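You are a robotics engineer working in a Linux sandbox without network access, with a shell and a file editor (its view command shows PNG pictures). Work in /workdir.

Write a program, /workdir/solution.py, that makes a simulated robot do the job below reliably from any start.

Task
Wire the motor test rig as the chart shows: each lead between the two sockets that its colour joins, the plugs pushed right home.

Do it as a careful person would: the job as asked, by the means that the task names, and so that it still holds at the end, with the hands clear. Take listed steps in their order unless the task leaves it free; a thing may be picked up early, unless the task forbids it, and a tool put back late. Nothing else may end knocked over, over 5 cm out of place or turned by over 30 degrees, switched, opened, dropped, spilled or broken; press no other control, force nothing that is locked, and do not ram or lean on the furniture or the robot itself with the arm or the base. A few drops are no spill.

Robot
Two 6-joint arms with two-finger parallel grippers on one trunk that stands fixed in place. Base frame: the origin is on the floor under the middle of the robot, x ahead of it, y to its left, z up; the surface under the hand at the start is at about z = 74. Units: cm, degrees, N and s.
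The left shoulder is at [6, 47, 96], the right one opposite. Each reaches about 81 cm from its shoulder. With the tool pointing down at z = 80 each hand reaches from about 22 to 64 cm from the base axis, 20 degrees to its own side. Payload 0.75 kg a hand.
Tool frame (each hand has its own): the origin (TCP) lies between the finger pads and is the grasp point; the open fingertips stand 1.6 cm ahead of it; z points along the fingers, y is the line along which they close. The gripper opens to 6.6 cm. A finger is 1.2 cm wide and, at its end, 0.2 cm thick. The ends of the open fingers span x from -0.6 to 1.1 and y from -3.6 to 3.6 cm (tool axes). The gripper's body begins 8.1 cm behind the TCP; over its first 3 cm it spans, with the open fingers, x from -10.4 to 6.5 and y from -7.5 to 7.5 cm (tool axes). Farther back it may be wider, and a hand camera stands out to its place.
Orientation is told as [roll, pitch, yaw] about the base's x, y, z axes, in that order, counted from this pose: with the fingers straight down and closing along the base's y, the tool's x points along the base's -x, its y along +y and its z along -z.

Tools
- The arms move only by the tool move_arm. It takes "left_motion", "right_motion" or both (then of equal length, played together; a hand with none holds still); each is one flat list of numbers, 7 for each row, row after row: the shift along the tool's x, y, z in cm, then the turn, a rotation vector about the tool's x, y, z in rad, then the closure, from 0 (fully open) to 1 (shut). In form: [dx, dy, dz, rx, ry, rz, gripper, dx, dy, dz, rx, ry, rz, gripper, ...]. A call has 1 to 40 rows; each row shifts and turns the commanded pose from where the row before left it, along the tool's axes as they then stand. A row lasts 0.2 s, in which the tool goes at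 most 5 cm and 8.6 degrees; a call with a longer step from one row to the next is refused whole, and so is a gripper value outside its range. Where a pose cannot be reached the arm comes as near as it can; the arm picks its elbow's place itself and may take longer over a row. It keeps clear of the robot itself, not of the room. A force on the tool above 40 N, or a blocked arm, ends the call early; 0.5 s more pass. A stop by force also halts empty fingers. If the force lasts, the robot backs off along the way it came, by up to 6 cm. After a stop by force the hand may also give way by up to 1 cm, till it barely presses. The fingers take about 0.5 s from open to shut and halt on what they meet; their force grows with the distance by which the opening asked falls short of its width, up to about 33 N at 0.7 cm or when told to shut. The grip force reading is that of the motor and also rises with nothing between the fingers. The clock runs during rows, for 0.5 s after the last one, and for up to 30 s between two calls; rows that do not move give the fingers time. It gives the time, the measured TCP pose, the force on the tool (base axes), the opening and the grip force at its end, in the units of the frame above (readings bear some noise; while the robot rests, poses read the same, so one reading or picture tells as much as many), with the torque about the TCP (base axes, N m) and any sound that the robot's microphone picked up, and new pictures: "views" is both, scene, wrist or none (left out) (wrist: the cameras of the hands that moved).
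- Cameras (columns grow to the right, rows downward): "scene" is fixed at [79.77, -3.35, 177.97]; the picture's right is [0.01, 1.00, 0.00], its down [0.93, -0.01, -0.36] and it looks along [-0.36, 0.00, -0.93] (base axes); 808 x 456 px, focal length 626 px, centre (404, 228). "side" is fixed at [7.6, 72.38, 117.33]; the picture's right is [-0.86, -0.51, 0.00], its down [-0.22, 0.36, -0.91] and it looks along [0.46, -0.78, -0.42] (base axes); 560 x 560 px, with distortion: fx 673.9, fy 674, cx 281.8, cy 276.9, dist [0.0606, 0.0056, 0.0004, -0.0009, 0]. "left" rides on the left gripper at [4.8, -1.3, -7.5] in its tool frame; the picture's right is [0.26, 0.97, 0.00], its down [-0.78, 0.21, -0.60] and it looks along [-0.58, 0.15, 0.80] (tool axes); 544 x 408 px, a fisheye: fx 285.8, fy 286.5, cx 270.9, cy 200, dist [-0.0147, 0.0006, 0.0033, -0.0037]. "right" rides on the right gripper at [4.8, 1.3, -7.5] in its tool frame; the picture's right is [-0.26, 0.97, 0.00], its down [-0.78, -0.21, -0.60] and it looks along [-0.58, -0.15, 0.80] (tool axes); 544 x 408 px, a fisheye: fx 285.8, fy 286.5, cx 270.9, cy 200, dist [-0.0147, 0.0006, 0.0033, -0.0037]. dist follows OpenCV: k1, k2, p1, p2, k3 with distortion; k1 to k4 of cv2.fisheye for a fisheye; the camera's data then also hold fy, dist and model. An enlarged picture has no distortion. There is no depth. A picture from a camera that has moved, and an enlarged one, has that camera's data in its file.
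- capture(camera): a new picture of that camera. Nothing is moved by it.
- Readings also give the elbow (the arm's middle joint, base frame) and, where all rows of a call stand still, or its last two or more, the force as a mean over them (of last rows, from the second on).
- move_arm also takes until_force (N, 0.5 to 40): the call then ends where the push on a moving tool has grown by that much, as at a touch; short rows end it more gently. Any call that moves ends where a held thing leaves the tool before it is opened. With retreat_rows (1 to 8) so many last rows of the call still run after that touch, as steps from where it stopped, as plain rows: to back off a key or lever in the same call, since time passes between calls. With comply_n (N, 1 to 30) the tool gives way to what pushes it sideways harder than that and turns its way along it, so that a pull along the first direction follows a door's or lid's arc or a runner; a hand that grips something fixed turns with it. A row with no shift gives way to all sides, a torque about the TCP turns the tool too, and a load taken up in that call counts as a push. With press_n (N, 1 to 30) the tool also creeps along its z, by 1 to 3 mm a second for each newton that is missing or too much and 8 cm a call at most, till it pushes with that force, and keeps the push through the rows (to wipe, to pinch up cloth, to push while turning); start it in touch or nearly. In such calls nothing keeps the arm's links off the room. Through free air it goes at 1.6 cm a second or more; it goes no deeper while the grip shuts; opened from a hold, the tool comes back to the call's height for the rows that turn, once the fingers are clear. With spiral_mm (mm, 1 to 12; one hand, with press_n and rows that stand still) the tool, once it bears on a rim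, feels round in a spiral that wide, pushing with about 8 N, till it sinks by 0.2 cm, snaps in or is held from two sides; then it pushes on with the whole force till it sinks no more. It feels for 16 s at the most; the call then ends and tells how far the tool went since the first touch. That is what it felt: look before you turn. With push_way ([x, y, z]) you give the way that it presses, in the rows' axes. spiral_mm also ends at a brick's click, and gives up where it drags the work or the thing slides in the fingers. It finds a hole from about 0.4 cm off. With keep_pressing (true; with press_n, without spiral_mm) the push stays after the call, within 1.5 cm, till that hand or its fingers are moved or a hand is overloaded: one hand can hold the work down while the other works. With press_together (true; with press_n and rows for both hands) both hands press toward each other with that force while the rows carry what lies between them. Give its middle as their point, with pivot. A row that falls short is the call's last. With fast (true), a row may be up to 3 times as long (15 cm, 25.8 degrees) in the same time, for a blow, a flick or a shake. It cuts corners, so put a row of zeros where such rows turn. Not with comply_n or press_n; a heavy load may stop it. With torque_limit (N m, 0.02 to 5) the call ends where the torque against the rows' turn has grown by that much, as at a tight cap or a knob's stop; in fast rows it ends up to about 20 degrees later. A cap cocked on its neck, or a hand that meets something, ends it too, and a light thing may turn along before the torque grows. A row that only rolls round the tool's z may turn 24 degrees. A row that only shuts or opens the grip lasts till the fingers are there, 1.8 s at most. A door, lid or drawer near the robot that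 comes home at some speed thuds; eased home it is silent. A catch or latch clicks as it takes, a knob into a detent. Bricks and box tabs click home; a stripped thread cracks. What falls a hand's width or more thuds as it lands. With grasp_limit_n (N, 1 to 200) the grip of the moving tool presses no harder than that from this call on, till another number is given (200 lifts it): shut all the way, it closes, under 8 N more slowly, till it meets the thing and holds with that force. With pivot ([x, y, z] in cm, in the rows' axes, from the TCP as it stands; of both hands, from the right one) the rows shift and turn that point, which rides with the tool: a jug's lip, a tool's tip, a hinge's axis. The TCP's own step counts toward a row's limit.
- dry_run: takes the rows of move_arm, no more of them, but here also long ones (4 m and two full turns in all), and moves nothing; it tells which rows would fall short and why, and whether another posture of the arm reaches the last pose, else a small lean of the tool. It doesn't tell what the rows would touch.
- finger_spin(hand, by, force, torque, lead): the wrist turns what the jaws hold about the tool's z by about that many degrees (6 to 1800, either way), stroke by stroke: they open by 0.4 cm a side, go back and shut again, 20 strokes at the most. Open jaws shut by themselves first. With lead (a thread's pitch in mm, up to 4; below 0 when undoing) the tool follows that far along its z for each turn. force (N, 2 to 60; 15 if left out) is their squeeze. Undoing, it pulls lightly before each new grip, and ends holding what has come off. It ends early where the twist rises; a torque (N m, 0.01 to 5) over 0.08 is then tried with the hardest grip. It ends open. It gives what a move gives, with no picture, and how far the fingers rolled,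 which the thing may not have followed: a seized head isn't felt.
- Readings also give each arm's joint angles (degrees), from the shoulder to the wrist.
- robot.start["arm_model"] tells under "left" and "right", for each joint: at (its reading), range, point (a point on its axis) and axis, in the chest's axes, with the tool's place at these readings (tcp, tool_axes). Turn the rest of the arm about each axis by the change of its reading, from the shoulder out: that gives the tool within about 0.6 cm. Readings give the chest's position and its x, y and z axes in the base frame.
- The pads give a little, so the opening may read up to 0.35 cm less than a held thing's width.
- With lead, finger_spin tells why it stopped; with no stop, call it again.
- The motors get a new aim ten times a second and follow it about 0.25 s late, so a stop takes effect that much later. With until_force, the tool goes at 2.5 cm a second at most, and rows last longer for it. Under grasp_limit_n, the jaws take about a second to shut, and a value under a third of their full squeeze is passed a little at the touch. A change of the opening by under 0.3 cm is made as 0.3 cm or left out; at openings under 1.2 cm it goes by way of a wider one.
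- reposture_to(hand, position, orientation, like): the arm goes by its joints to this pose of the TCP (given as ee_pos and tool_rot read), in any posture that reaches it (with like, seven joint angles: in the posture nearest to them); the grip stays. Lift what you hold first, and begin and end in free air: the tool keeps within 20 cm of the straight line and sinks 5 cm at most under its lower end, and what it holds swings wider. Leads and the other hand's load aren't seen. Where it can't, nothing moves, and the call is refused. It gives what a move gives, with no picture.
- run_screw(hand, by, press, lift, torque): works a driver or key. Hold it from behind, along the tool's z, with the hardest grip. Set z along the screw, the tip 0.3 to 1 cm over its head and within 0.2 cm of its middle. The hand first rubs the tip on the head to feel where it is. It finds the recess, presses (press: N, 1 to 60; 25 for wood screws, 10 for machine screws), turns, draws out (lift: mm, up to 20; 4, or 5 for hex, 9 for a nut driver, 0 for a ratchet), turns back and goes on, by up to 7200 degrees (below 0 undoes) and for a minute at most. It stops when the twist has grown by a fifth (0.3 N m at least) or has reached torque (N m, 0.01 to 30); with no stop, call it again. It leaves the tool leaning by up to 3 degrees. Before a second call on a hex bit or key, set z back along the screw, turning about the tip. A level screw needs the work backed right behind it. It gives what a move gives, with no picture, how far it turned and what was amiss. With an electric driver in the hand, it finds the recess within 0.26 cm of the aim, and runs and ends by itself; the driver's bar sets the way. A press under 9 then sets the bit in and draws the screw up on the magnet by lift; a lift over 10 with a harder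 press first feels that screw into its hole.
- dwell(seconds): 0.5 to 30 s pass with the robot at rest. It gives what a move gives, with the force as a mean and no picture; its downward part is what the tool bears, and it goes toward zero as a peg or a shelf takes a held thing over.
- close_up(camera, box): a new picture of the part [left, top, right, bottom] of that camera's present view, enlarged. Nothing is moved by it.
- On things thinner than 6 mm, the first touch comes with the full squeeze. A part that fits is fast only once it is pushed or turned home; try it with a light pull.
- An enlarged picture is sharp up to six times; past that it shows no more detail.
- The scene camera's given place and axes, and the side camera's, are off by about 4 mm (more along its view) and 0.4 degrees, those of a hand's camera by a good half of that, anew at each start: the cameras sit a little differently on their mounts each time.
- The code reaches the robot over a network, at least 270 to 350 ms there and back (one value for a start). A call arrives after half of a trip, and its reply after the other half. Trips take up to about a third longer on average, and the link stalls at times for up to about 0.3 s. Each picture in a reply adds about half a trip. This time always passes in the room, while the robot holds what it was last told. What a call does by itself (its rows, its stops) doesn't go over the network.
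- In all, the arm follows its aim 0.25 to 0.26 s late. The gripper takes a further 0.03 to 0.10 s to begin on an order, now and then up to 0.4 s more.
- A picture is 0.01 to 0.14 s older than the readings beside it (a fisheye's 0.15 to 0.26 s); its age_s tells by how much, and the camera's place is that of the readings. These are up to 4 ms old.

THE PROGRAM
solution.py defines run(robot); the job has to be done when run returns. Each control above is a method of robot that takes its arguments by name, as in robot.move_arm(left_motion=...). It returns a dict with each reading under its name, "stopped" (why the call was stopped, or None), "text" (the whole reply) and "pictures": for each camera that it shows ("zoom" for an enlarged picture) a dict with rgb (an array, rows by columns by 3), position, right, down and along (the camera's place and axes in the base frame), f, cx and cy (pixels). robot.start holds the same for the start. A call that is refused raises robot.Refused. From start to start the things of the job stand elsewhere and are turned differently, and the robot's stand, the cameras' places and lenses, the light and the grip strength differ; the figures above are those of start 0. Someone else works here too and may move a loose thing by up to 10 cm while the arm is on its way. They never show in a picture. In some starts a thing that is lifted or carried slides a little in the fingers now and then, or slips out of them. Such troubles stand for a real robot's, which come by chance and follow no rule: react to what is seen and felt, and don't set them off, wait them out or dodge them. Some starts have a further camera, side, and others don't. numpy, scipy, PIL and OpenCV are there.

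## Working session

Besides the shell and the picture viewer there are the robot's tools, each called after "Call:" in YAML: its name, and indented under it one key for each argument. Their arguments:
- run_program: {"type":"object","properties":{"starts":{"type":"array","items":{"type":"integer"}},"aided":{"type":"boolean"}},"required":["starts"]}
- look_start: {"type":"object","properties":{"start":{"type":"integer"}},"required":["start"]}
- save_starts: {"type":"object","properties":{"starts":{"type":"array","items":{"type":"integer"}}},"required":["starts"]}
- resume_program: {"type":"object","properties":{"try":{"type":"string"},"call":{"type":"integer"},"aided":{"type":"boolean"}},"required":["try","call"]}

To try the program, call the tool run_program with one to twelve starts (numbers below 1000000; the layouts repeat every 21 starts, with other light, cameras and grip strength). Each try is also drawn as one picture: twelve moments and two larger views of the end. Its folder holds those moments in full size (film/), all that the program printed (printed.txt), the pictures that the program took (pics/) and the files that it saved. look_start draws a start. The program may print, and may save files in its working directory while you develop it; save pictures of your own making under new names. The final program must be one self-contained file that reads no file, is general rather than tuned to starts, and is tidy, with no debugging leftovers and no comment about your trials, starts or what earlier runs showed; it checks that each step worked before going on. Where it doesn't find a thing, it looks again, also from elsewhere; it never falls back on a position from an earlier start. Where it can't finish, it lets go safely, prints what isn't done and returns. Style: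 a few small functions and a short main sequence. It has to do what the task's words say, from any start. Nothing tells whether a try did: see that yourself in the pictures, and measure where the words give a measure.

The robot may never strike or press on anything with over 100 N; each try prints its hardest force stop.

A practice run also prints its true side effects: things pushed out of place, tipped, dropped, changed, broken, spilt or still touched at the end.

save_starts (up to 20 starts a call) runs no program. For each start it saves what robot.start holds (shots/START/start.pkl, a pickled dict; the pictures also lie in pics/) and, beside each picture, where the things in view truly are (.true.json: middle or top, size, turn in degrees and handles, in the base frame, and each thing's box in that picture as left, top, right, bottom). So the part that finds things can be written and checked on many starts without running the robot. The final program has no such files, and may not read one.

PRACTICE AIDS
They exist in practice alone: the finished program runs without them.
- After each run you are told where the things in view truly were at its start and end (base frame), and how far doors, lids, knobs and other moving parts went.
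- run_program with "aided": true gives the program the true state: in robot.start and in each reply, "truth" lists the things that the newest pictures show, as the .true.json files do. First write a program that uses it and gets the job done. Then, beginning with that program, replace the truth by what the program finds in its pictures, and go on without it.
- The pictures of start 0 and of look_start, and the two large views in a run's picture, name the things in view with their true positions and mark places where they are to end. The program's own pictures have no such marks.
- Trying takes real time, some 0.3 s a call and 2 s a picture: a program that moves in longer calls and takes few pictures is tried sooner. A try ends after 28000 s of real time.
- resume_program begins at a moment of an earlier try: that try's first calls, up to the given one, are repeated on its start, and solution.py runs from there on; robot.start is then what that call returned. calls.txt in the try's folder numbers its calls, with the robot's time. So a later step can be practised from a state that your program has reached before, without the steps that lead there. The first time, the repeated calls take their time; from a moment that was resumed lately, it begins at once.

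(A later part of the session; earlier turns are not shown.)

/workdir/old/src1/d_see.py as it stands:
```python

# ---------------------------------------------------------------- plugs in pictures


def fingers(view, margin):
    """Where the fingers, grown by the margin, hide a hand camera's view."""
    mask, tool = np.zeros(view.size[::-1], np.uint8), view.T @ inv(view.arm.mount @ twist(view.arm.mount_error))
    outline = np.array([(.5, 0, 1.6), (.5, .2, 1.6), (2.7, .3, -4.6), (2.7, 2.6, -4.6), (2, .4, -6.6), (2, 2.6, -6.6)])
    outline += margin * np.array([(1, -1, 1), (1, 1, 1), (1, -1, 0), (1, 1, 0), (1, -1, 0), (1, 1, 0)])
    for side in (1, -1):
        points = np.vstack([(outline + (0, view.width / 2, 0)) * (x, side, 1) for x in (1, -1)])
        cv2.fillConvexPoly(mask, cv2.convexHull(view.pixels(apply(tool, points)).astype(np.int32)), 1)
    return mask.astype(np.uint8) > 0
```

View /workdir/v/m.png

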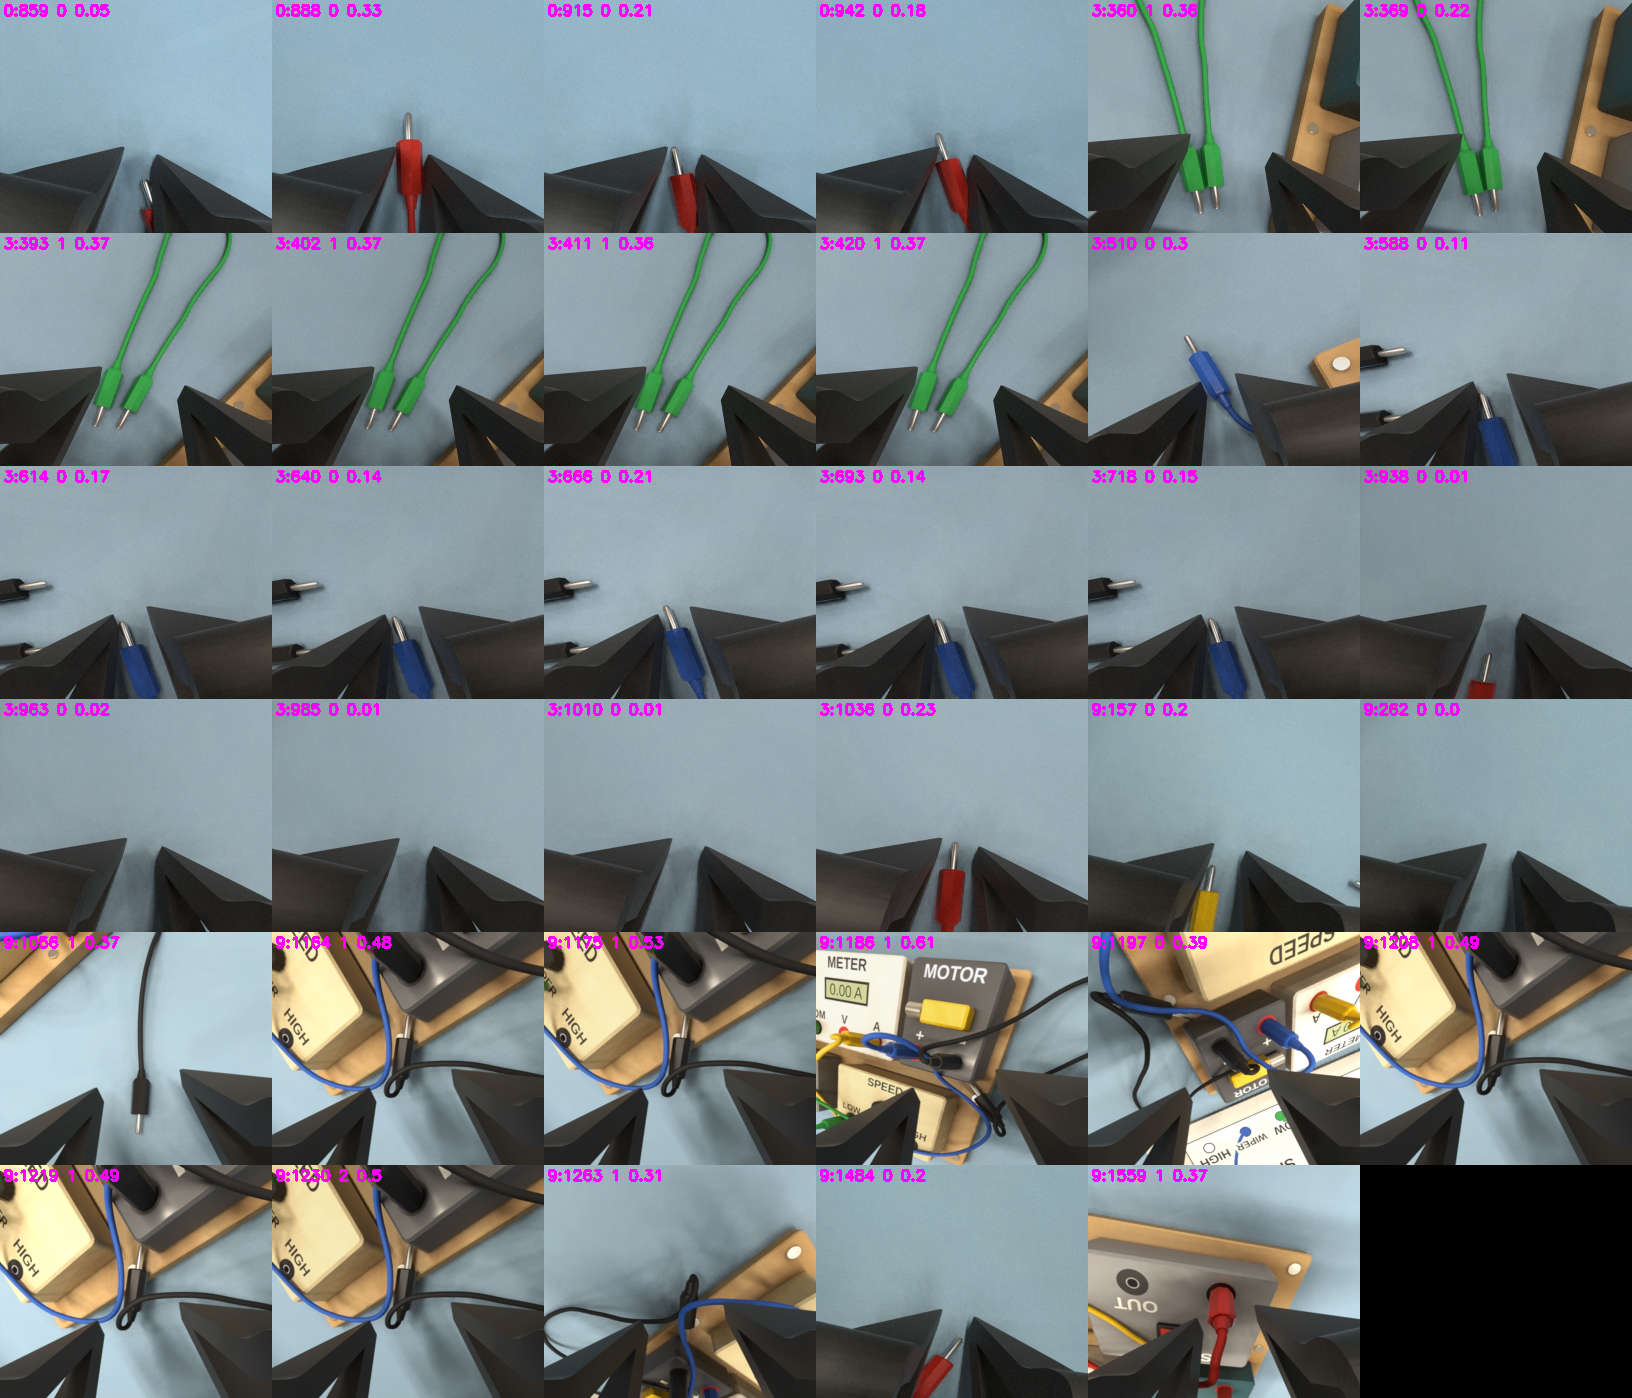

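```bash
cd /workdir && wc -l src/*.py devwrap.py && cat src/a_base.py src/b_arm.py
```

```text
  126 src/a_base.py
  176 src/b_arm.py
  152 src/c_rig.py
  170 src/d_see.py
   91 src/e_plan.py
  213 src/f_job.py
   45 devwrap.py
  973 total
"""Wires the motor test rig as its chart shows.

The rig serves as the target on which both arms are calibrated. A plug is taken off the table with
the hand leaning over its cord, so that the hand, leaning the other way, holds it upright. A plug
that can't be taken so where it lies is first laid out in front of the rig.
Lengths are in cm, angles in degrees; poses are 4 x 4 matrices in the base frame.
"""
import itertools

import cv2
import numpy as np
from scipy.optimize import least_squares
from scipy.spatial.transform import Rotation

TABLE, DECK, HIGH = 74.0, 78.15, 90.0  # heights of the table, of the modules' tops and of travel
UP = np.array([0.0, 0.0, 1.0])


class Setback(Exception):
    """A step didn't work; the plug is looked for and tried anew."""


# ---------------------------------------------------------------- geometry

inv, norm = np.linalg.inv, np.linalg.norm


def first(option):
    return option[0]


def unit(v):
    return v / norm(v, axis=-1, keepdims=True)


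def rot(axes, angles):
    return Rotation.from_euler(axes, angles, degrees=True).as_matrix()


def rotvec(T):
    return Rotation.from_matrix(T[:3, :3]).as_rotvec()


def pose(R=np.eye(3), p=(0, 0, 0)):
    T = np.eye(4)
    T[:3, :3], T[:3, 3] = R, p
    return T


def twist(x):
    return pose(Rotation.from_rotvec(x[:3]).as_matrix(), x[3:])


def shifted(T, by):
    return pose(p=by) @ T


def raised(T, height):
    return shifted(T, max(height - T[2, 3], 0) * UP)


def apply(T, points):
    return np.asarray(points, float) @ T[:3, :3].T + T[:3, 3]


def inside(x, y, box, margin=0.0):
    return (x > box[0] - margin) & (x < box[1] + margin) & (y > box[2] - margin) & (y < box[3] + margin)


DOWN = np.diag([-1.0, 1.0, -1.0])


def leaning(heading, lean):
    """Tool axes with the fingers leaning toward the heading and the camera on the other side."""
    return rot("ZY", [heading, -lean]) @ DOWN


class View:
    """An undistorted picture with its camera's pose T."""

    def __init__(self, pic):
        u, _, v = np.linalg.svd(np.column_stack([pic["right"], pic["down"], pic["along"]]))
        self.rgb, self.T = pic["rgb"], pose(u @ v, pic["position"])
        self.K = np.array([[pic["f"], 0, pic["cx"] - .5], [0, pic["f"], pic["cy"] - .5], [0, 0, 1]])

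    def pixels(self, points, T=None):
        q = apply(inv(self.T if T is None else T), points) @ self.K.T
        return q[..., :2] / np.maximum(q[..., 2:], 1e-3)

    def on_plane(self, px, plane):
        """The x and y at which the pixels' rays meet the plane."""
        q = np.c_[px, np.ones(len(px))] @ inv(self.homography(plane)).T
        return q[:, :2] / q[:, 2:]

    def homography(self, plane):
        return self.K @ (inv(self.T) @ plane)[:3, [0, 1, 3]]

    def sample(self, image, points):
        """The image's values where a grid of points shows; 0 outside the picture."""
        return cv2.remap(image, np.float32(self.pixels(points)), None, cv2.INTER_LINEAR)

    def cover(self, solids):
        """Where convex solids, given by their corners, show."""
        mask = np.zeros(self.rgb.shape[:2], np.uint8)
        for corners in solids:
            hull = cv2.convexHull(np.int32(np.clip(self.pixels(corners), -9999, 9999) * 8))
            cv2.fillConvexPoly(mask, hull, 1, shift=3)
        return mask > 0


def grid(scale, box):
    """The x and y of the pixels of a top view, at so many pixels per cm."""
    return np.mgrid[box[0]:box[1]:1 / scale, box[2]:box[3]:1 / scale]


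def correlate(image, patch, mask):
    score = cv2.matchTemplate(image, patch, cv2.TM_CCOEFF_NORMED, mask=np.uint8(mask))
    return np.where(np.abs(score) <= 1, score, 0)


def best_of(score):
    return np.unravel_index(np.argmax(score), score.shape)


def disc(radius):
    return cv2.getStructuringElement(cv2.MORPH_ELLIPSE, (2 * round(radius) + 1,) * 2)


# ---------------------------------------------------------------- the arms

WRIST_AXES = rot("Y", -90) @ DOWN
STIFFNESS = np.array([550, 550, 550, 200, 200, 200])  # of the joints, in N cm per degree
WIDE, NEAR, HELD = (70, 0, 474, 330), (130, 0, 410, 240), (171, 40, 371, 240)  # parts of a hand camera's picture
HALVES = (75, 0, 290, 120), (252, 0, 467, 120)
FINGERTIP = [(x, y, 1.6) for x in (-.12, .87) for y in (0, .2)]
FINGER = [*FINGERTIP, (-2.2, .55, -5), (1.9, .45, -5), (-2.2, 3, -5), (2.3, 3, -5)]
KNUCKLE = list(itertools.product((-2.3, 2.9), (.65, 3.4), (-6.6, -4.8)))
PALM = [list(itertools.product((-2, 2), (-7.5, 7.5), (-8.1, -11))),
        [(x, y, z) for x, z in ((5.4, -6.7), (6.2, -7.9), (0, -9)) for y in (-3.3, 3.3)],  # camera
        [(x, y, z) for x, z in ((-9.7, -9.3), (-11.1, -11.6), (0, -9)) for y in (-3.3, 3.3)]]  # bracket


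def jaws(width, parts=(FINGER, KNUCKLE)):
    """The corners of the fingers' parts, in the tool's frame."""
    return [(np.array(part) + (0, width / 2, 0)) * (1, side, 1) for part in parts for side in (1, -1)]


class Arm:
    """One arm. Its poses are the true ones: those of the joints' readings plus their calibrated offsets."""

    def __init__(self, robot, side):
        self.robot, self.side, self.sign = robot, side, 1 if side == "left" else -1
        model = robot.start["arm_model"][side]
        shoulder, elbow, wrist, tcp = np.array([*(model["point"][i] for i in (1, 3, 5)), model["tcp"]])
        self.shoulder = shoulder + robot.start["chest position"]
        self.links = norm([elbow - shoulder, wrist - elbow, tcp - wrist], axis=1)
        self.crook = np.degrees(np.arccos(unit(elbow - shoulder)[2])) - model["at"][1]
        self.shoulder_end = model["range"][1][1]
        self.offsets, self.mount_error, self.grip = np.zeros(6), np.zeros(6), 0.0
        self.take_in(robot.start)
        self.aim = self.reading
        self.mount = inv(self.reading) @ View(robot.start["pictures"][side]).T

    def take_in(self, reply):
        self.reading = pose(rot("xyz", reply[self.side + "_tool_rot"]) @ DOWN, reply[self.side + "_ee_pos"])
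        self.width, self.force = reply[self.side + "_gripper_width"], np.array(reply[self.side + "_wrist_force"])

    def forward(self, q):
        upper, fore = rot("ZY", [[q[0], q[1] + self.crook - 90], [q[0], q[1] + q[2] - 90]])
        R = fore @ rot("XYX", q[3:]) @ WRIST_AXES
        return pose(R, self.shoulder + self.links @ [upper[:, 0], fore[:, 0], R[:, 2]])

    def joints(self, T):
        """Elbow up, wrist bent the usual way; beyond reach, the all but stretched arm."""
        upper, fore, hand = self.links
        w = T[:3, 3] - hand * T[:3, 2] - self.shoulder
        r = min(norm(w), upper + fore - .3)
        a, b = np.degrees(np.arccos([(upper ** 2 + r * r - fore ** 2) / (2 * upper * r),
                                     (fore ** 2 + r * r - upper ** 2) / (2 * fore * r)]))
        heading, rise = np.degrees([np.arctan2(w[1], w[0]), np.arcsin(unit(w)[2])])
        M = rot("ZY", [heading, b - rise]).T @ T[:3, :3] @ WRIST_AXES.T
        wrist = np.arctan2(M[1, 0], -M[2, 0]), np.arccos(np.clip(M[0, 0], -1, 1)), np.arctan2(M[0, 1], M[0, 2])
        return np.r_[heading, 90 - rise - a - self.crook, a + b + self.crook, np.degrees(wrist)]

    def ease(self, T):
        """By how many degrees the pose is clear of the joints' ends and of the singular postures."""
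        q = self.joints(T) - self.offsets
        return min(self.shoulder_end - q[1], q[1] + 45, (q[2] - self.crook - 20) / 2, 140 - q[2],
                   105 - abs(q[3]), q[4] - 14, 116 - q[4], 165 - abs(q[5]))

    @property
    def tool(self):
        return self.forward(self.joints(self.reading) + self.offsets)

    def camera(self, q):
        return self.forward(q + self.offsets) @ self.mount @ twist(self.mount_error)

    def play(self, path, rest=0, **options):
        """Runs the commanded pose along the path, then holds it for so many rows."""
        steps = [inv(a) @ b for a, b in zip([self.aim] + path, path)] + [np.eye(4)] * rest
        self.aim = path[-1] if path else self.aim
        for i in range(0, len(steps), 40):
            rows = [float(v) for s in steps[i:i + 40] for v in (*s[:3, 3], *rotvec(s), self.grip)]
            reply = self.robot.move_arm(**{self.side + "_motion": rows}, **options)
            self.take_in(reply)
            if reply["stopped"] and "until_force" not in options: dbg("STOP", reply["stopped"][:70])
            if reply["stopped"] or "out of reach" in reply["text"]:
                self.aim = self.reading
                if not options:
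                    raise Setback(reply["stopped"] or "the arm fell short")
        return reply

    def line(self, goal, step):
        """A straight path of commanded poses."""
        turn, shift = rotvec(inv(self.aim) @ goal), goal[:3, 3] - self.aim[:3, 3]
        n = int(max(norm(shift) / step, norm(turn) / .12)) + 1
        return [shifted(self.aim @ twist(np.r_[turn * t, 0, 0, 0]), shift * t) for t in np.arange(1, n + 1) / n]

    def sweep(self, q0, q1, floor=0):
        """A path on which all joints turn evenly, raised where it dips under the floor."""
        n = int(np.abs(q1 - q0).max() / 9) + 1
        while True:
            path = [raised(self.forward(q), floor) for q in np.linspace(q0, q1, n + 1)]
            steps = [inv(a) @ b for a, b in zip(path, path[1:])]
            excess = max(max(norm(s[:3, 3]) / 3.5, norm(rotvec(s)) / .14) for s in steps)
            if excess <= 1:
                return path[1:]
            n = int(n * excess) + 1

    def travel(self, goal, rest=1):
        """Goes up, across and down to the goal."""
        here, there = self.joints(self.aim), self.joints(goal) - self.offsets
        over_here, over_there = (self.joints(raised(self.forward(q), HIGH)) for q in (here, there))
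        floor = min(self.forward(over_here)[2, 3], self.forward(over_there)[2, 3], HIGH)
        self.play(self.sweep(here, over_here) + self.sweep(over_here, over_there, floor)
                  + self.sweep(over_there, there), rest)

    def nudge(self, by, step=1.5):
        self.play(self.line(shifted(self.aim, by), step))

    def settle(self, goal, within, point=(0, 0, 0)):
        """Goes straight to the goal; works against the joints' friction till the tool's point is there."""
        for attempt in range(15):
            miss = apply(goal, point) - apply(self.tool, point)
            miss[2] -= np.clip(miss[2], -.1, .1)
            if attempt < 2 and norm(rotvec(inv(self.tool) @ goal)) > .015:
                self.play(self.line(self.aim @ inv(self.tool) @ goal, .7))
            elif norm(miss) > within:
                self.nudge(.75 * miss, .7)
            else:
                break
        dbg("settle", attempt, apply(goal, point) - apply(self.tool, point), np.degrees(rotvec(goal @ inv(self.tool))))

    def touch_down(self):
        """Goes down till the tool bears on something. The commanded height is then unknown till ease_off."""
        self.play([], 12, press_n=4, push_way=(-self.tool[2, :3]).tolist())

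    def ease_off(self):
        """Ends a press with a stop on force, which sets the commanded height to the measured one."""
        aim = self.aim
        self.play(self.line(shifted(aim, 2 * UP), .5), until_force=1)
        self.aim = shifted(aim, (self.reading - aim)[2, 3] * UP)

    def bear(self, force):
        """Winds the joints up by as much as it takes for the tool to meet this force; tells whether that snapped."""
        q = self.joints(self.reading)
        levers = np.degrees([(self.forward(q + turn) - self.forward(q))[:3, 3] for turn in np.eye(6)])
        goal = self.forward(self.joints(self.aim) + levers @ (self.force - force) / STIFFNESS)
        return "snap" in self.play(self.line(goal, .3))["text"]

    def open_to(self, width, rest=0):
        """Sets the opening; without rows of rest, it changes during the next move."""
        self.grip = float(np.clip(1 - width / 6.6, 0, 1))
        if rest:
            self.play([], rest)

    def look(self, box):
        view = View(self.robot.close_up(camera=self.side, box=list(box))["pictures"]["zoom"])
        view.arm, view.q, view.width = self, self.joints(view.T @ inv(self.mount)), self.width
        view.T = self.camera(view.q)
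        return view

    def look_at(self, target, heading, lean, distance, box):
        """Points the fingers at the target, or as near to it as they can, and takes a picture."""
        R, homeward = leaning(heading, lean), unit((self.shoulder - target) * (1, 1, 0))
        goals = [pose(R, target - distance * R[:, 2] + shift * homeward) for shift in range(25)]
        self.travel(max(goals, key=lambda goal: min(self.ease(goal), 4)), 2)
        return self.look(box)

    def park(self):
        """Goes out of the way, to where the camera overlooks the arm's half of the table."""
        self.open_to(6.6)
        goal = pose(leaning(-15 * self.sign, 20), (34, 26 * self.sign, 117))
        if norm(self.tool[:3, 3] - goal[:3, 3]) > 3:
            self.travel(goal, 2)


def hidden(view, margin):
    """Where the fingers, grown by about the margin, hide a hand camera's view."""
    tool = view.T @ inv(view.arm.mount @ twist(view.arm.mount_error))
    mask = view.cover(apply(tool, part) for part in jaws(view.width))
    return cv2.dilate(np.uint8(mask), disc(margin * view.K[0, 0] / 10)) > 0
```

```bash
cd /workdir && cat src/c_rig.py src/d_see.py
```

```text
# ---------------------------------------------------------------- the rig

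# In the rig's frame: x away from its user, y to the left, z = 0 on the modules' tops.
SOCKETS = {"SUPPLY +": (4.7, 11.9), "SUPPLY -": (4.7, 7.9), "METER COM": (4.7, 2.7), "METER V": (4.7, -1.1),
           "METER A": (4.7, -4.9), "MOTOR +": (4.7, -9.1), "MOTOR -": (4.7, -12.7),
           "SWITCH IN": (-4.7, 10.2), "SWITCH OUT": (-4.7, 5.8),
           "SPEED LOW": (-4.7, -2.4), "SPEED WIPER": (-4.7, -6.4), "SPEED HIGH": (-4.7, -10.4)}
RED_SOCKETS = ("SUPPLY +", "METER V", "METER A", "MOTOR +")
BOARD = (-7.1, 12.2, -15.1, 15.1)  # boxes are (x from, x to, y from, y to)
MODULES = {(3.4, 11.6, 5.5, 14.2): (75, 110, 115), (3.4, 11.6, -6.9, 4.6): (215, 215, 200),
           (3.4, 11.6, -14.2, -7.7): (85, 85, 85), (-6.0, 1.5, 3.0, 12.9): (140, 140, 140),
           (-6.0, 1.5, -12.6, -0.2): (200, 190, 140)}  # with their colours
FITTINGS = {(-2.7, -0.7, 6.7, 9.3): DECK + .8, (-2.7, -0.7, -7.4, -5.4): DECK + 1.2,
            (6.8, 9.0, -13.7, -8.3): DECK + 2}  # rocker, knob and motor, with their heights
SURROUNDINGS = {(-99, -28, -99, 99): 82, (14, 99, -33, 33): 90, (-99, 99, -99, -47): 78}  # stand, chart and trays


def drawn_face(x, y):
    """The rig's colours, seen from above."""
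    face = np.full(x.shape + (3,), (110, 145, 165), np.uint8)
    face[inside(x, y, BOARD)] = 150, 120, 80
    for box, colour in MODULES.items():
        face[inside(x, y, box)] = colour
    for name, (sx, sy) in SOCKETS.items():
        r = np.hypot(x - sx, y - sy)
        face[r < .75] = (200, 70, 65) if name in RED_SOCKETS else 60
        face[r < .3] = 160
        face[r < .23] = 45
    return face


def search_rig(view):
    """The rig's rough pose, found by sliding its drawing over a top view."""
    x, y = grid(3, (6, 94, -44, 44))
    top, found = view.sample(view.rgb, np.dstack([x, y, 0 * x + DECK])), []
    for yaw in range(-45, 46, 3):
        u, v = np.tensordot(rot("Z", -yaw)[:2, :2], grid(9, (-17, 17, -17, 17)), 1)
        score = correlate(top, cv2.blur(drawn_face(u, v), (3, 3))[::3, ::3], inside(u, v, BOARD)[::3, ::3])
        at = best_of(score)
        found.append((score[at], pose(rot("Z", yaw), (x[at] + 17, y[at] + 17, DECK))))
    return max(found, key=first)


def peak(score):
    """The best match's shift (columns, rows) from the map's middle, or None."""
    i, j = best_of(score)
    if score[i, j] < .6 or not (0 < i < len(score) - 1 and 0 < j < len(score) - 1):
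        return None
    fine = [(a - c) / (2 * (a + c - 2 * b) - 1e-9) for a, b, c in (score[i, j - 1:j + 2], score[i - 1:i + 2, j])]
    return np.array([j, i]) + fine - len(score) // 2


class Rig:
    """The rig's pose T, the plugs that stand in it, and the sightings of it that calibrate the arms."""

    def __init__(self, T, arms):
        self.T, self.rough, self.arms = T, T, arms
        self.sightings, self.plugged = [], {}

    def socket(self, name):
        return apply(self.T, (*SOCKETS[name], 0))

    def blocks(self):
        """Boxes with their tops' heights: those of the rig's body, and those of what stands on it."""
        body = [(BOARD, TABLE + 1), *((box, DECK) for box in MODULES)]
        plugs = [(np.repeat(SOCKETS[name], 2) + (-.6, .6, -.6, .6), DECK + 5.5) for name in self.plugged]
        return body, [*FITTINGS.items(), *plugs]

    def ground(self, points, margin=0.0, more=()):
        """The height of the table, the rig, a standing plug or a further block under each point."""
        x, y, _ = np.moveaxis(apply(inv(self.T), points), -1, 0)
        blocks = itertools.chain(*self.blocks(), more)
        return np.max([np.where(inside(x, y, box, margin), top, TABLE) for box, top in blocks], 0)

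    def covers(self, view):
        """Where the rig's body shows in a view, and where the things on it do."""
        return [view.cover(apply(self.T, list(itertools.product(np.add(box[:2], (-.4, .4)), np.add(box[2:], (-.4, .4)),
                                                                (foot - DECK, top - DECK + .2)))) for box, top in blocks)
                for blocks, foot in zip(self.blocks(), (TABLE, DECK))]

    def match(self, view, reach):
        """For each socket in view, its name and how well its drawing matches at each shift."""
        rgb = np.pad(cv2.GaussianBlur(view.rgb, (0, 0), .7), ((reach, reach), (reach, reach), (0, 0)), "edge")
        for name, (sx, sy) in SOCKETS.items():
            px = view.pixels(self.socket(name) + [(a, b, 0) for a in (-1, 1) for b in (-1, 1)])
            (u0, v0), (u1, v1) = np.floor(px.min(0)).astype(int), np.ceil(px.max(0)).astype(int)
            if min(u0, v0) < 0 or max(u1, v1) > min(view.rgb.shape[:2]) or v1 - v0 < 8:
                continue
            v, u = np.mgrid[3 * v0:3 * v1, 3 * u0:3 * u1] / 3
            x, y = view.on_plane(np.c_[u.ravel(), v.ravel()], self.T).T.reshape(2, *u.shape)
            patch = cv2.GaussianBlur(drawn_face(x, y), (0, 0), 2.5)[::3, ::3]
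            window = rgb[v0:v1 + 2 * reach, u0:u1 + 2 * reach]
            yield name, correlate(window, patch, np.hypot(x - sx, y - sy)[::3, ::3] < 1.1)

    def sight(self, view, doubt):
        """Finds the sockets in a view whose pose is off by about doubt degrees; notes and counts those that agree."""
        f, start, spread = view.K[0, 0], view.T, doubt * np.repeat([.01, .2], 3)
        maps = [score for _, score in self.match(view, int(f * np.radians(doubt)) + 5)]
        if not maps:
            return 0
        votes = sum(cv2.dilate(np.maximum(m, 0) ** 3, disc(5)) for m in maps)
        dv, du = np.array(best_of(cv2.GaussianBlur(votes, (0, 0), 3))) - len(votes) // 2
        x = np.array([dv / f, -du / f, 0, 0, 0, 0])
        for reach in (14, 5, 3):
            view.T = start @ twist(x)
            shifts = {name: peak(score) for name, score in self.match(view, reach)}
            names = np.array([name for name in shifts if shifts[name] is not None])
            if len(names) < 4:
                view.T = start
                return 0
            points = np.array([self.socket(name) for name in names])
            px = view.pixels(points) + [shifts[name] for name in names]
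            for width in (reach / 2, .6):
                x = least_squares(lambda x: np.r_[(view.pixels(points, start @ twist(x)) - px).ravel(), x / spread / 2],
                                  x, loss="cauchy", f_scale=width, x_scale=spread).x
        agree, view.T = norm(view.pixels(points, start @ twist(x)) - px, axis=1) < 1.5, start
        if agree.sum() >= 6:
            self.sightings.append((view, apply(inv(self.T), points[agree]), px[agree]))
        return agree.sum()

    def calibrate(self):
        """Fits the rig's pose, the joints' offsets and the cameras' mounts; gives the typical miss in pixels."""
        spread = np.r_[.03, 1, 1, np.tile(np.r_[1.5, .7, .7, 3, 3, 3, [.003] * 3, [.2] * 3], 2)]

        def misfit(x):
            self.T = self.rough @ twist(np.r_[0, 0, x[:3], 0])
            for arm, part in zip(self.arms, x[3:].reshape(2, 12)):
                arm.offsets, arm.mount_error = part[:6].copy(), part[6:].copy()
            misses = [view.pixels(apply(self.T, points), view.arm.camera(view.q)) - px
                      for view, points, px in self.sightings]
            return np.r_[np.vstack(misses).ravel(), x / spread]

        x = least_squares(misfit, 0 * spread, x_scale=5 * spread, loss="soft_l1", f_scale=2, ftol=1e-5).x
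        return np.median(np.abs(misfit(x)[:-len(x)]))


def survey(robot, arms):
    """Finds the rig and calibrates both arms on it."""
    score, T = search_rig(View(robot.start["pictures"]["scene"]))
    rig = Rig(T, arms)
    for arm in arms:
        arm.park()
    for arm in arms:
        for heading, lean in ((25, 20), (-10, 45), (-70, 45), (-60, 10), (-115, 10)):
            n = rig.sight(arm.look_at(T[:3, 3], heading * arm.sign, lean, 18, WIDE), 7)
            dbg(arm.side, heading, lean, n)
        arm.park()
    miss = rig.calibrate()
    dbg(score, miss, rig.T[:3, 3], arms[0].offsets, arms[0].mount_error, arms[1].offsets, arms[1].mount_error)
    return rig


# ---------------------------------------------------------------- leads in pictures

COLOURS = {"red": (.1, .5), "yellow": (0, .5), "green": (.05, .35), "blue": (.2, .42), "black": (.1, .55)}
SCALE = 8  # pixels per cm in top views


def ring(radius, z):
    angles = np.radians(np.arange(22.5, 360, 45))
    return np.c_[radius * np.cos(angles), radius * np.sin(angles), np.full(8, z)]


# A plug's frame lies where its pin leaves its body, with z along the pin and y across two flats.
BODY = np.vstack([ring(.48, 0), ring(.61, -.13), ring(.61, -2.67), ring(.48, -2.8)])
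PIN = np.vstack([ring(.21, 0), ring(.21, 1.35), ring(.11, 1.56)])
TAIL = np.vstack([ring(.35, -2.8), ring(.22, -3.7)])
TIP, GRIPPED = np.array([0, 0, 1.55]), np.array([0, 0, -1.6])


def lying(point, heading):
    """A plug that lies with its gripped part at the point and its cord leaving toward the heading."""
    return pose(leaning(heading, -90), point) @ pose(p=-GRIPPED)


def heading_of(plug):
    return np.degrees(np.arctan2(-plug[1, 2], -plug[0, 2]))


def tint(view, colour):
    """How strongly each pixel shows a lead's colour; COLOURS holds the values for 'not' and 'surely'."""
    r, g, b = cv2.split(np.float32(cv2.GaussianBlur(view.rgb, (0, 0), .8) / view.arm.table_colour * (55, 70, 82)))
    top = np.maximum(np.maximum(r, g), b)
    hues = {"red": r - np.maximum(g, b), "yellow": np.minimum(r, 1.1 * g) - b,
            "green": g - np.maximum(r, b), "blue": b - np.maximum(r, g)}
    if colour in hues:
        return hues[colour] / (top + 3)
    return np.maximum(1 - top / 50, -.4) - 2 * np.maximum(np.max(list(hues.values()), 0) / (top + 3) - .25, 0)


def evidence(view, colour):
    low, high = COLOURS[colour]
    return np.clip((tint(view, colour) - low) / (high - low), 0, 1)


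def maxima(score, points, apart, least, count):
    """The indices of the highest scores, best first, at points that lie so far apart."""
    score, found = score.copy(), []
    while len(found) < count and score.max() > least:
        found.append(best_of(score))
        score[norm(points - points[found[-1]], axis=2) < apart] = least
    return found


def wiring_in(view, rig):
    """The two sockets of each colour, from the dots on the chart (a plan of the rig), or None."""
    x, y = grid(SCALE, (0, 30, -40, 40))
    points = apply(rig.T @ pose(rot("Y", -65), (16, 0, TABLE - DECK)), np.dstack([x, y, 0 * x]))
    r, free = norm(grid(SCALE, (-2, 2.1, -2, 2.1)), axis=0), view.sample(np.float32(~hidden(view, .3)), points)
    core, rim, dots = r < .7, (r > 1.2) & (r < 1.8), []
    for colour in COLOURS:
        score = cv2.filter2D(view.sample(evidence(view, colour), points), -1, core / core.sum() - rim / rim.sum())
        dots += [(x[at] + 1j * y[at]) for at in maxima(score * cv2.erode(free, disc(SCALE)), points, 3, .4, 2)]
    if len(dots) < 2 * len(COLOURS):
        return None
    dots, sockets = np.array(dots), np.array([complex(*xy) for xy in SOCKETS.values()])
    a, b = dots[list(best_of(abs(dots[:, None] - dots)))]
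    plans = [p + (dots - a) * (q - p) / (b - a) for p, q in itertools.permutations(sockets, 2)]
    gaps = min((abs(plan[:, None] - sockets) for plan in plans if .5 < plan.std() / dots.std() < 1),
               key=lambda gaps: gaps.min(1).sum())
    names = [list(SOCKETS)[i] for i in gaps.argmin(1)]
    dbg("chart", gaps.min(1))
    if gaps.min(1).max() < 1.5 and len(set(names)) == len(names):
        return dict(zip(COLOURS, zip(names[::2], names[1::2])))


class Map:
    """A top view of a part of the table, put together from views: for each colour, where it shows."""

    def __init__(self, rig, views, area):
        x, y = grid(SCALE, area)
        self.points = np.dstack([x, y, rig.ground(np.dstack([x, y, 0 * x])) + .55])
        self.on_rig, sharpness = self.points[..., 2] > TABLE + 1, []
        for view in views:
            body, things = rig.covers(view)
            seen, past_rig = (view.sample(np.float32(~mask), self.points) > .99 for mask in (hidden(view, .2) | things, body))
            sharpness.append((seen & (past_rig | self.on_rig)) * view.K[0, 0] / norm(self.points - view.T[:3, 3], axis=2) ** 2)
        self.views, self.seen, self.source = views, np.max(sharpness, 0) > 0, np.argmax(sharpness, 0)

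    def shows(self, colour):
        return self.seen * np.choose(self.source, [v.sample(evidence(v, colour), self.points) for v in self.views])

    def plugs(self, colour):
        """(Score, pose) of the likeliest lying plugs of a colour: thick bars with a cord at one end."""
        shown, scores, headings = np.float32(self.shows(colour)), [], range(0, 360, 15)
        for heading in headings:
            u, v = np.tensordot(rot("Z", -heading)[:2, :2], grid(SCALE, (-3.5, 3.6, -3.5, 3.6)), 1)
            parts = ((1, (-1.4, 1.1, 0, .4)), (-.6, (-1.6, 1.3, .9, 1.4)), (-.4, (-3.1, -2, 0, .5)), (.25, (1.5, 2.5, 0, .2)))
            kernel = sum(weight * inside(u, abs(v), box, .01) / inside(u, abs(v), box, .01).sum() for weight, box in parts)
            scores.append(cv2.filter2D(shown, -1, kernel))
        score, heading = np.max(scores, 0) - .3 * self.on_rig, np.array(headings)[np.argmax(scores, 0)]
        return [(score[at], lying(self.points[at], heading[at])) for at in maxima(score, self.points, 3, .45, 6)]


def outline(view, T, parts):
    """Points on the outline of a plug's parts, in its frame, and the outward directions there, in the picture."""
    points, normals = [], []
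    for part in parts:
        px = view.pixels(apply(T, part))
        hull = cv2.convexHull(np.float32(px), returnPoints=False)[:, 0]
        a, b = hull, np.roll(hull, -1)
        lengths = np.cumsum(np.r_[0, norm(px[b] - px[a], axis=1)])
        side, share = np.divmod(np.interp(np.arange(0, lengths[-1], 3), lengths, range(len(lengths))), 1)
        a, b = a[side.astype(int)], b[side.astype(int)]
        edge, out = part[a] + share[:, None] * (part[b] - part[a]), unit(px[b] - px[a])[:, ::-1] * (1, -1)
        others = view.cover(apply(T, other) for other in (BODY, PIN, TAIL) if other is not part)
        bare = view.sample(np.float32(others), apply(T, edge)[None])[0] == 0
        points, normals = [*points, *edge[bare]], [*normals, *out[bare]]
    return np.array(points), np.array(normals)


def fit_plug(view, colour, start, spread):
    """The share of a plug's outline that fits the picture, and its pose, sought near the start.

    The spread tells how far it may turn about and shift along its own axes."""
    hue, free = tint(view, colour)[..., None], np.float32(~hidden(view, .05))
    rgb = cv2.GaussianBlur(np.sqrt(np.float32(view.rgb)), (0, 0), .8) / 10
    pixel = norm(start[:3, 3] - view.T[:3, 3]) / view.K[0, 0]
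    spread, pivot = np.r_[np.radians(spread[:3]), spread[3:]], pose(p=GRIPPED)

    def placed(x):
        return start @ pivot @ twist(x) @ inv(pivot)

    def fit(x):
        for image, reach in ((hue, .4), (hue, .25), (rgb, .15), (rgb, .08), (rgb, .04)):
            points, normals = outline(view, placed(x), [BODY] if image is hue else [BODY, PIN, TAIL])
            steps = np.arange(-int(reach / pixel) - 3, int(reach / pixel) + 4)
            across = np.float32(view.pixels(apply(placed(x), points))[:, None] + steps[:, None] * normals[:, None])
            values, clear = (np.atleast_3d(cv2.remap(a, across, None, cv2.INTER_LINEAR)) for a in (image, free))
            drops = (values[:, :-4] + values[:, 1:-3] - values[:, 3:-1] - values[:, 4:]) * (clear[:, :-4] * clear[:, 4:] > .99)
            drops = drops[..., 0] if image is hue else norm(drops, axis=2)
            in_view = clear[:, len(steps) // 2 - 3, 0] * clear[:, len(steps) // 2 + 3, 0] > .99
            found, edge = in_view & (drops.max(1) > .15), across[np.arange(len(points)), drops.argmax(1) + 2]

            def misses(x):
                return ((view.pixels(apply(placed(x), points)) - edge) * normals).sum(1)[found] * pixel

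            x = least_squares(lambda x: np.r_[np.tanh(misses(x) / (reach / 3 + pixel)) / 2, x / spread], x,
                              x_scale=spread, ftol=1e-4).x
        return (np.abs(misses(x)) < max(.025, 1.5 * pixel)).sum() / (in_view.sum() + 5), x

    fits = [fit(spread * (0, tilt, 0, 0, 0, along)) for tilt, along in ((0, 0), (0, -1.2), (0, 1.2), (-1.5, 0), (1.5, 0))]
    share, x = max(fits, key=lambda f: f[0] - .005 * norm(f[1] / spread) ** 2)
    return share, placed(x)


def way_to_socket(rig, view, name, plug):
    """The share of a socket's rings that shows, and the shift to its middle from a plug's tip that stands on the rig."""
    x, y = grid(50, (-1.6, 1.61) * 2)
    points = apply(rig.T, np.dstack([x + SOCKETS[name][0], y + SOCKETS[name][1], 0 * x]))
    top = view.sample(cv2.GaussianBlur(np.sqrt(np.float32(view.rgb)), (0, 0), 1), points)
    slopes = cv2.Sobel(top, -1, 0, 1) + 1j * cv2.Sobel(top, -1, 1, 0)
    edges = (slopes ** 2).sum(2)  # with twice their angle, so that it is all one which side is the brighter
    edges /= abs(edges) + 2
    z = (x + 1j * y)[36:-36, 36:-36]
    rings = sum(np.exp(-((abs(z) - radius) / .03) ** 2) for radius in (.75, .3, .23)) * np.exp(-2j * np.angle(z))
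    score = (cv2.filter2D(edges.real, -1, rings.real) - cv2.filter2D(edges.imag, -1, rings.imag)) / abs(rings).sum()
    at = best_of(score * (np.hypot(x, y) < .8))
    tip = apply(rig.T, (*view.on_plane(view.pixels(apply(plug, [TIP])), rig.T)[0], 0))
    return score[at], points[at] - tip
```

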